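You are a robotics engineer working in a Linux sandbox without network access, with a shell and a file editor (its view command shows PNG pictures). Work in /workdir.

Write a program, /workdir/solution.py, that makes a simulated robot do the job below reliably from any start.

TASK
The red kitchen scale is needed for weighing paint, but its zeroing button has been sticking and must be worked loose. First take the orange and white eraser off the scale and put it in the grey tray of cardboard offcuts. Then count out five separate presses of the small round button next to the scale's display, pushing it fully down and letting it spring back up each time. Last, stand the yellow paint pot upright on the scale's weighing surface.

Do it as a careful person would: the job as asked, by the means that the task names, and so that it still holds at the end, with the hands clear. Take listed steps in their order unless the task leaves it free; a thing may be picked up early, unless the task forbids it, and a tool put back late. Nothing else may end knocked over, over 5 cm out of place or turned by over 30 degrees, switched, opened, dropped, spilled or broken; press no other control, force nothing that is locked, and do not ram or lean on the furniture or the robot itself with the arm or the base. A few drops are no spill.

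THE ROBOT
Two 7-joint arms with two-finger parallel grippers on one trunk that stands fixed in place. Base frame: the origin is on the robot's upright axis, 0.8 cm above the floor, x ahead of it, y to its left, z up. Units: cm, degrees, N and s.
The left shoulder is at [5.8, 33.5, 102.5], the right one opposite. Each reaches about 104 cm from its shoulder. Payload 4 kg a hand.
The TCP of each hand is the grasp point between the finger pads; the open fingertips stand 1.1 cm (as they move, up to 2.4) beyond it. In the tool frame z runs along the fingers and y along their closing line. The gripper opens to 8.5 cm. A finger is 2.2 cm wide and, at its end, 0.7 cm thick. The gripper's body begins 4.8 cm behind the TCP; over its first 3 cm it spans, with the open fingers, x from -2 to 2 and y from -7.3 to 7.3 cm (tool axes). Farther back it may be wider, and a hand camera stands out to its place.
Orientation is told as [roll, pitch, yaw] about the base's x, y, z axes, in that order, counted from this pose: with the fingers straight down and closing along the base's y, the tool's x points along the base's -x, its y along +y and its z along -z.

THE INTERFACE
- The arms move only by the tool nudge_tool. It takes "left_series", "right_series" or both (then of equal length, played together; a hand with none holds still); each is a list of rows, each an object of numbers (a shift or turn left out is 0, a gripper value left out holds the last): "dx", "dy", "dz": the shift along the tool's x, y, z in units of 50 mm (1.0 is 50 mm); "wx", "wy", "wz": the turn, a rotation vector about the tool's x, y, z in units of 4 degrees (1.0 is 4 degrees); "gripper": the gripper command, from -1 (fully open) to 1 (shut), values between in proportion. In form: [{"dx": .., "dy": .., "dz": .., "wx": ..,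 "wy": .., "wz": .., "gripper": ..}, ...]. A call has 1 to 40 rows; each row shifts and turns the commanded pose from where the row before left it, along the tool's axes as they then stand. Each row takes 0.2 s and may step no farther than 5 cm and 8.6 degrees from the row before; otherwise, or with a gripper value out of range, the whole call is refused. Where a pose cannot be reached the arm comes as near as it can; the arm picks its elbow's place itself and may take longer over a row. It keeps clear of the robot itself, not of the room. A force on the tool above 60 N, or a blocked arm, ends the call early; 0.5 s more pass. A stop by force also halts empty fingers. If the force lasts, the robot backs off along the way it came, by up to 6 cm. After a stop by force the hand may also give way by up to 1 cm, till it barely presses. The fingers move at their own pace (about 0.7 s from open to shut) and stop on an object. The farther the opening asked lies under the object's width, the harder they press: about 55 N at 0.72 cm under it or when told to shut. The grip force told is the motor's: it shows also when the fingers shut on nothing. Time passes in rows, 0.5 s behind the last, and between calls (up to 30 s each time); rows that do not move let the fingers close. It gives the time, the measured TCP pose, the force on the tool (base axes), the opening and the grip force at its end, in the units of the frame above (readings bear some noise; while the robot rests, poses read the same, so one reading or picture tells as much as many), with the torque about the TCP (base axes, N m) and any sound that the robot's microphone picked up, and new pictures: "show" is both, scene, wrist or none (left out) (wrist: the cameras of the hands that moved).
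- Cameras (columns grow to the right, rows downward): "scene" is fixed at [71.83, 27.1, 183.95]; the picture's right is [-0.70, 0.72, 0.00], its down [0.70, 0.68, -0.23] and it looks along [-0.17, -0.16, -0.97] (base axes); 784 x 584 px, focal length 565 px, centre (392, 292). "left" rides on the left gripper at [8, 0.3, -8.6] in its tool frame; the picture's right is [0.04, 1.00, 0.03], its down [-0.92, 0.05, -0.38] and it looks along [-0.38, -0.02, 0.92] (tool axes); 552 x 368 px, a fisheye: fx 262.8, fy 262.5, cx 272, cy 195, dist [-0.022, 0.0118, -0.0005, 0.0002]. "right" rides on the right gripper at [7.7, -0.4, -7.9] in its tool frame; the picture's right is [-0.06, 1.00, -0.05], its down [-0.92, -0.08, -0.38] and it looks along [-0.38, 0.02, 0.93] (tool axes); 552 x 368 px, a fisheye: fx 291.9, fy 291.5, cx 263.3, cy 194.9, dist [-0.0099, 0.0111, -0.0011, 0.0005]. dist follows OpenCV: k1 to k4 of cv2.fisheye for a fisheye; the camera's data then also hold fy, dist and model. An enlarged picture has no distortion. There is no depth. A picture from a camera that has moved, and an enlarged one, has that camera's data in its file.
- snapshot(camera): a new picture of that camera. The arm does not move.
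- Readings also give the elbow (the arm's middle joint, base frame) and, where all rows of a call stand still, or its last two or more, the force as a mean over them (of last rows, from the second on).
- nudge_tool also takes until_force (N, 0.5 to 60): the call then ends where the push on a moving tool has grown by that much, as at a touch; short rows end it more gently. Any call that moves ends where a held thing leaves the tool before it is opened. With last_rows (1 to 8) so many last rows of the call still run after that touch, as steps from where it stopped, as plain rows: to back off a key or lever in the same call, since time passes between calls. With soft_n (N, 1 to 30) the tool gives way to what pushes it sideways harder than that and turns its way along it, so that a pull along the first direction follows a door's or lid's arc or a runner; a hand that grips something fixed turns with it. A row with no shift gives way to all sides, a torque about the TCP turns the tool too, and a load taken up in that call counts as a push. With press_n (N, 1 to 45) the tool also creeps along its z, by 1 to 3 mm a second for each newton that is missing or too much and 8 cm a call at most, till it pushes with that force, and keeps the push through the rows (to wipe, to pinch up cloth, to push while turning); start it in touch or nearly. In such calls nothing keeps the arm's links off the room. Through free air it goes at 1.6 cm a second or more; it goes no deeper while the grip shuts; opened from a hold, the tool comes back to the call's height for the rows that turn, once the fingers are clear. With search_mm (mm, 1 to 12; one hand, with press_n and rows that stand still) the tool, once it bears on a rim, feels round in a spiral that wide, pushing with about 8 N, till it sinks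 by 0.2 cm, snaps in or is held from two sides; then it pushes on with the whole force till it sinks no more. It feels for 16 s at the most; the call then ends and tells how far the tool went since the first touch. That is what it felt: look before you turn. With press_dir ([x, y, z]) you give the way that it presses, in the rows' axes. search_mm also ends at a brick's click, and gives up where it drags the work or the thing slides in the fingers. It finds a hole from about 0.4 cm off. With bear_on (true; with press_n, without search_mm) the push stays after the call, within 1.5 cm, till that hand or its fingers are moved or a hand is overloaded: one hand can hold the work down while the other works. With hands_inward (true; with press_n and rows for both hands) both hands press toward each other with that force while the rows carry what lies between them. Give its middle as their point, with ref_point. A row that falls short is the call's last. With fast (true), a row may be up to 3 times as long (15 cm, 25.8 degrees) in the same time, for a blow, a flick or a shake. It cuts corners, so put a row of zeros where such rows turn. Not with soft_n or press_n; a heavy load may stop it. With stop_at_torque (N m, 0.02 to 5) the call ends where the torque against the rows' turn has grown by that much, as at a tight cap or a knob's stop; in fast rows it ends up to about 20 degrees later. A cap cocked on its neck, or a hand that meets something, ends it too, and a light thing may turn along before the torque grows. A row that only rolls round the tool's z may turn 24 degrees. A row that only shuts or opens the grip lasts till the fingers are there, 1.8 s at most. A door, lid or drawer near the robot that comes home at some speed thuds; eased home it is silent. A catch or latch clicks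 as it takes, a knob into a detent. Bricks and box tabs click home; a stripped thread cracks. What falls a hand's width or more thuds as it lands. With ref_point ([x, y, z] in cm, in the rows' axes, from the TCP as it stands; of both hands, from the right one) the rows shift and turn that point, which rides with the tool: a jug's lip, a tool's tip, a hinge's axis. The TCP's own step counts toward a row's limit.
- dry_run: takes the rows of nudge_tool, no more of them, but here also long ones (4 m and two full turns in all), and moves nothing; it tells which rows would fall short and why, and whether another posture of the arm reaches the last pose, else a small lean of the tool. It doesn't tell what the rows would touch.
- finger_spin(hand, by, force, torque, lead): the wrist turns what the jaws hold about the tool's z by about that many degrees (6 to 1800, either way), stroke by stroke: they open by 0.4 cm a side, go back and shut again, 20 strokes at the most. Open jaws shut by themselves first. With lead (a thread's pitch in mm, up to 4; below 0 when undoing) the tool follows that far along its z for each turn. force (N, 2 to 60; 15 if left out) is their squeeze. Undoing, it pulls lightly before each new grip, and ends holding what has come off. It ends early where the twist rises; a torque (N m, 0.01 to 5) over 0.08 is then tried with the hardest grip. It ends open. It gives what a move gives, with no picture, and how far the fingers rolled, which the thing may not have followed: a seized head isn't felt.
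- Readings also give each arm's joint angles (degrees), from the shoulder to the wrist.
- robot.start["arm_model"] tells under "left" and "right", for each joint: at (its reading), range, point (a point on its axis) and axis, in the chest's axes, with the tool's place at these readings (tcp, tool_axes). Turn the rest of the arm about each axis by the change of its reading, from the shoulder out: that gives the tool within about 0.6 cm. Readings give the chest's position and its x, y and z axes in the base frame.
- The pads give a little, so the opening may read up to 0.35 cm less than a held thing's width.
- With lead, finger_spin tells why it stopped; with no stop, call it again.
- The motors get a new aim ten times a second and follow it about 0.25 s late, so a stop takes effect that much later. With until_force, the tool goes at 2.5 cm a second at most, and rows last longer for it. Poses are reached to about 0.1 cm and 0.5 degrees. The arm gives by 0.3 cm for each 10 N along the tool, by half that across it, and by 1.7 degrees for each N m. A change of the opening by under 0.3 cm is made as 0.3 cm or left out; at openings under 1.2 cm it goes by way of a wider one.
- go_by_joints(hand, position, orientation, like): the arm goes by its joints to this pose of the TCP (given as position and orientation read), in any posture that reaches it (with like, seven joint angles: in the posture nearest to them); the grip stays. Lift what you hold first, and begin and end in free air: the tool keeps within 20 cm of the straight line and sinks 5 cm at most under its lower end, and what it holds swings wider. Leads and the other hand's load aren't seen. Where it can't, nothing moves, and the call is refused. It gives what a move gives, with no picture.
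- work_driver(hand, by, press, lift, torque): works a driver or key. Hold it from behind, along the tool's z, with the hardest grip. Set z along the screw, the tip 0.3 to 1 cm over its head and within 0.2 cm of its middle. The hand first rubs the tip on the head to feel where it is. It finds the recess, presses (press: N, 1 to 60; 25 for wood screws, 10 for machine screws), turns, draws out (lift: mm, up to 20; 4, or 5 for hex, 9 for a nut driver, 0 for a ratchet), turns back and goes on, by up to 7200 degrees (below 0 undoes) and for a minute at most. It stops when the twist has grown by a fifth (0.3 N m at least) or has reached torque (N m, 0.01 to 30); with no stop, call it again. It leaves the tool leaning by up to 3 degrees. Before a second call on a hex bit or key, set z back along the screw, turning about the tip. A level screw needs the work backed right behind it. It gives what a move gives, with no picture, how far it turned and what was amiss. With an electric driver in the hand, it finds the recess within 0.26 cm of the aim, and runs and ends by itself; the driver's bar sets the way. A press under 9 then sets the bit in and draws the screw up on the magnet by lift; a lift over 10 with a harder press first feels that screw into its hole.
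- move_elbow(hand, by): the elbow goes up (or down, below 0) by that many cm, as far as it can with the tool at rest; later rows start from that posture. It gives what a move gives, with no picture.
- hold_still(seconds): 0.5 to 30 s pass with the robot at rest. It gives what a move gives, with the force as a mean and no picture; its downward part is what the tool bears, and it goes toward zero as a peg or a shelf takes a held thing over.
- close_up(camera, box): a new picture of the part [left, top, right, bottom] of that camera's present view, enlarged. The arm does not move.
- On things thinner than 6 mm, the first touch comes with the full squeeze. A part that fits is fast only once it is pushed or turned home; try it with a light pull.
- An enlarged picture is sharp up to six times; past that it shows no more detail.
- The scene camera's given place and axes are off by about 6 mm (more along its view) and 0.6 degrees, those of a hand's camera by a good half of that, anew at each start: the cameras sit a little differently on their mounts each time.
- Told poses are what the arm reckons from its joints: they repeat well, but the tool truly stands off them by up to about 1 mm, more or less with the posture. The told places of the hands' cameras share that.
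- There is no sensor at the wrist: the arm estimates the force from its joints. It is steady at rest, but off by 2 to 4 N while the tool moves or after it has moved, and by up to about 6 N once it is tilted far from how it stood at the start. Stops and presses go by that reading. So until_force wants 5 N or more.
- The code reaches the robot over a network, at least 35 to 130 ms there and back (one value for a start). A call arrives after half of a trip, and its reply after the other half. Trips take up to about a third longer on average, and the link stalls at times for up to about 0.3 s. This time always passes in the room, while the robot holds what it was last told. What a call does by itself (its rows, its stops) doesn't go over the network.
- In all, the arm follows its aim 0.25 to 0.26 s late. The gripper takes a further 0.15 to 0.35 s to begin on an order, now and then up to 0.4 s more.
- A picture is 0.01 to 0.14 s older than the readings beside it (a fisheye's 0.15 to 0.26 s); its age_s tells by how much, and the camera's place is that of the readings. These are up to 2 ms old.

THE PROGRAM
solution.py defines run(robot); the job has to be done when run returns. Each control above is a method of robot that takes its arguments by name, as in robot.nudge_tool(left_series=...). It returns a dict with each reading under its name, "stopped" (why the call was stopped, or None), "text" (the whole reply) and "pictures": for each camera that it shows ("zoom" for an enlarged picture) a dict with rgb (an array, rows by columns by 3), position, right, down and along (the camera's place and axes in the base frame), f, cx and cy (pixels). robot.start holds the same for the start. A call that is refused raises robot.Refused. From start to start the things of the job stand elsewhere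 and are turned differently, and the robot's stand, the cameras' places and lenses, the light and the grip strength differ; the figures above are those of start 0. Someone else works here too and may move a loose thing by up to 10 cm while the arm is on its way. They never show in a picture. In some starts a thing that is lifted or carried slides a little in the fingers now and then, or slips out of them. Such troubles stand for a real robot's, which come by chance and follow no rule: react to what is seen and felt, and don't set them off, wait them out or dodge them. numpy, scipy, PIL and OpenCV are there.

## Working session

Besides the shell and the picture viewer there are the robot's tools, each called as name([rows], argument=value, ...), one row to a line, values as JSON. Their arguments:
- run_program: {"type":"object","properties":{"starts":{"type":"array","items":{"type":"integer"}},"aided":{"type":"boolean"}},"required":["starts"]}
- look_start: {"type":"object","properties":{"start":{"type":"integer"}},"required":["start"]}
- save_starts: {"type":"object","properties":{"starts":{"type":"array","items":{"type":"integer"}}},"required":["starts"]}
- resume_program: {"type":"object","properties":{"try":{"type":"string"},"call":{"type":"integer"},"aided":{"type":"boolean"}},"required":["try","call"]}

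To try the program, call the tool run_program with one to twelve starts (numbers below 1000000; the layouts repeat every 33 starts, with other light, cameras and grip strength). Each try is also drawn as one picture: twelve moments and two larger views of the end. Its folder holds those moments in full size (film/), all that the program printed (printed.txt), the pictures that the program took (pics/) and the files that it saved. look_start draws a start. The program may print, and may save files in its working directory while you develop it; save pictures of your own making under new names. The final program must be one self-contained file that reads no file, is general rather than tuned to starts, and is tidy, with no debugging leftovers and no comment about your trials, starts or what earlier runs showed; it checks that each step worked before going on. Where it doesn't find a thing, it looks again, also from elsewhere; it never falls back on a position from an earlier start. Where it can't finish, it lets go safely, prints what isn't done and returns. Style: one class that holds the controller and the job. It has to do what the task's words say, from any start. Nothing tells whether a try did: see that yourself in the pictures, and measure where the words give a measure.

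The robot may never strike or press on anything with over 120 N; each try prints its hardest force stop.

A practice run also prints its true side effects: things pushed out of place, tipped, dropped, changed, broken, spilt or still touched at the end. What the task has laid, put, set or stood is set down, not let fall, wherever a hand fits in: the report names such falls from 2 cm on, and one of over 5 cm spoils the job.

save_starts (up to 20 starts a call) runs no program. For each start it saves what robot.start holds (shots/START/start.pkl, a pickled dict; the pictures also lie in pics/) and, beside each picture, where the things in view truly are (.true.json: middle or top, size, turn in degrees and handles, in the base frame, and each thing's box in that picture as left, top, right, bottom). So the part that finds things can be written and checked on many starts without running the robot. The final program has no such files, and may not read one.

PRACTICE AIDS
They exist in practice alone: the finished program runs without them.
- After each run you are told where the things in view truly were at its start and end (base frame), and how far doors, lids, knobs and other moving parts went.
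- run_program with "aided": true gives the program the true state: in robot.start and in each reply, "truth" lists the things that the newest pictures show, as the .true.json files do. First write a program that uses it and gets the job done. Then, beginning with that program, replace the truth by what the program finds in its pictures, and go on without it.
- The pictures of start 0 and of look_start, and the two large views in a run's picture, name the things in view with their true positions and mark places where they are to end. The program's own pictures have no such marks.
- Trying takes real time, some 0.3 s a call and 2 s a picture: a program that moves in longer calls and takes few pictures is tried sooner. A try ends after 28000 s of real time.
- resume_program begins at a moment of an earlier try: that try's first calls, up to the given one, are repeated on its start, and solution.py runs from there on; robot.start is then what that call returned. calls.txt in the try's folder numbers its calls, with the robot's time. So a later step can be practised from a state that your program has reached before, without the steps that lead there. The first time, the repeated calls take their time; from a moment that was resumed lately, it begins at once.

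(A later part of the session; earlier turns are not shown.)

View /workdir/dev/w.png

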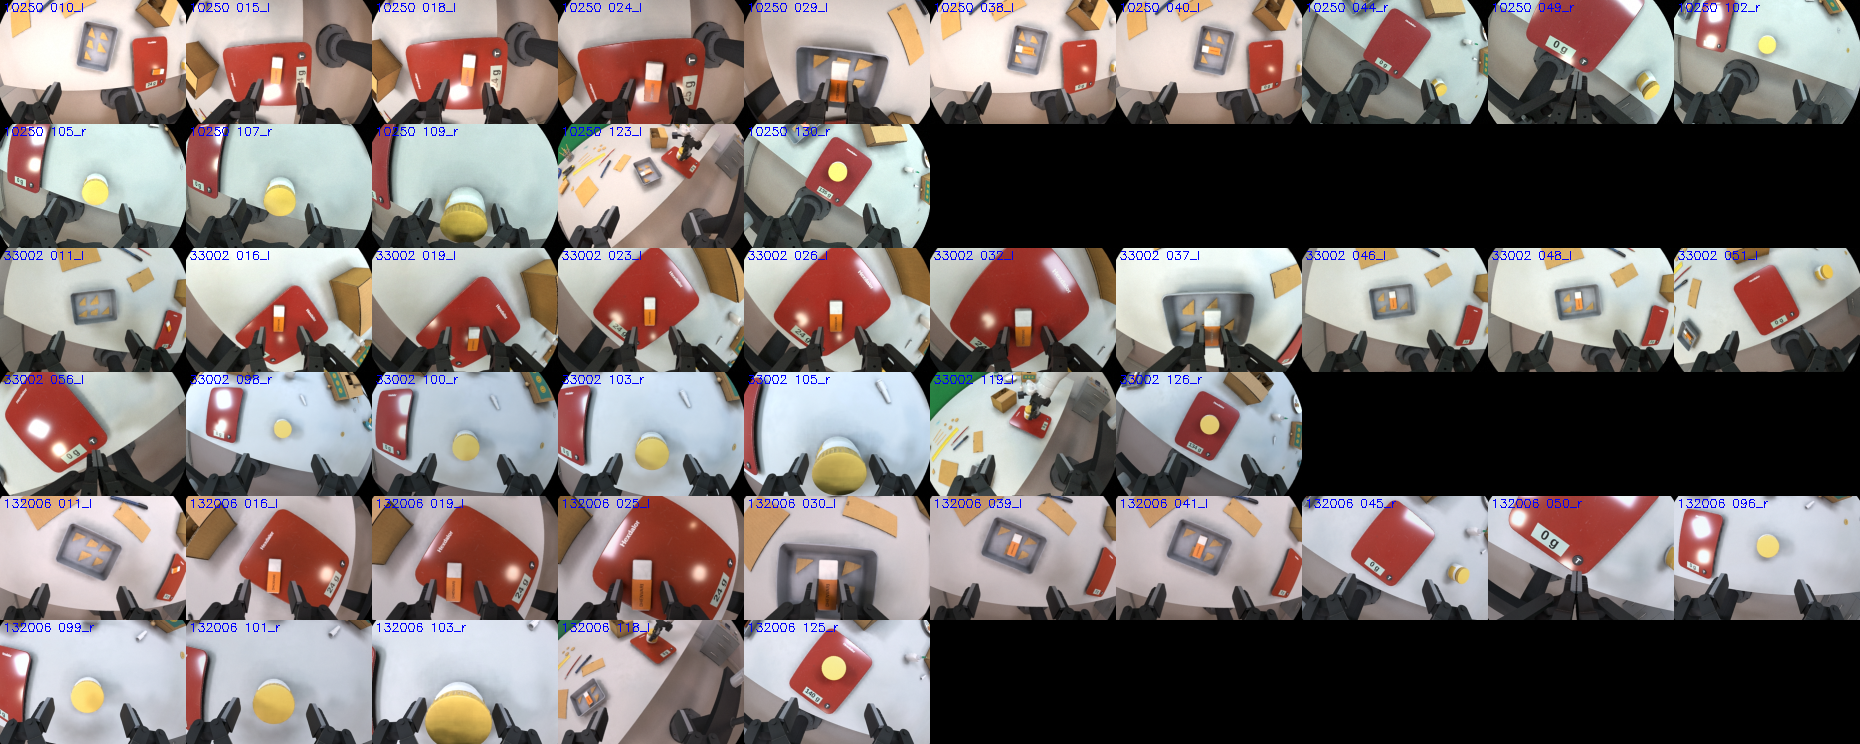

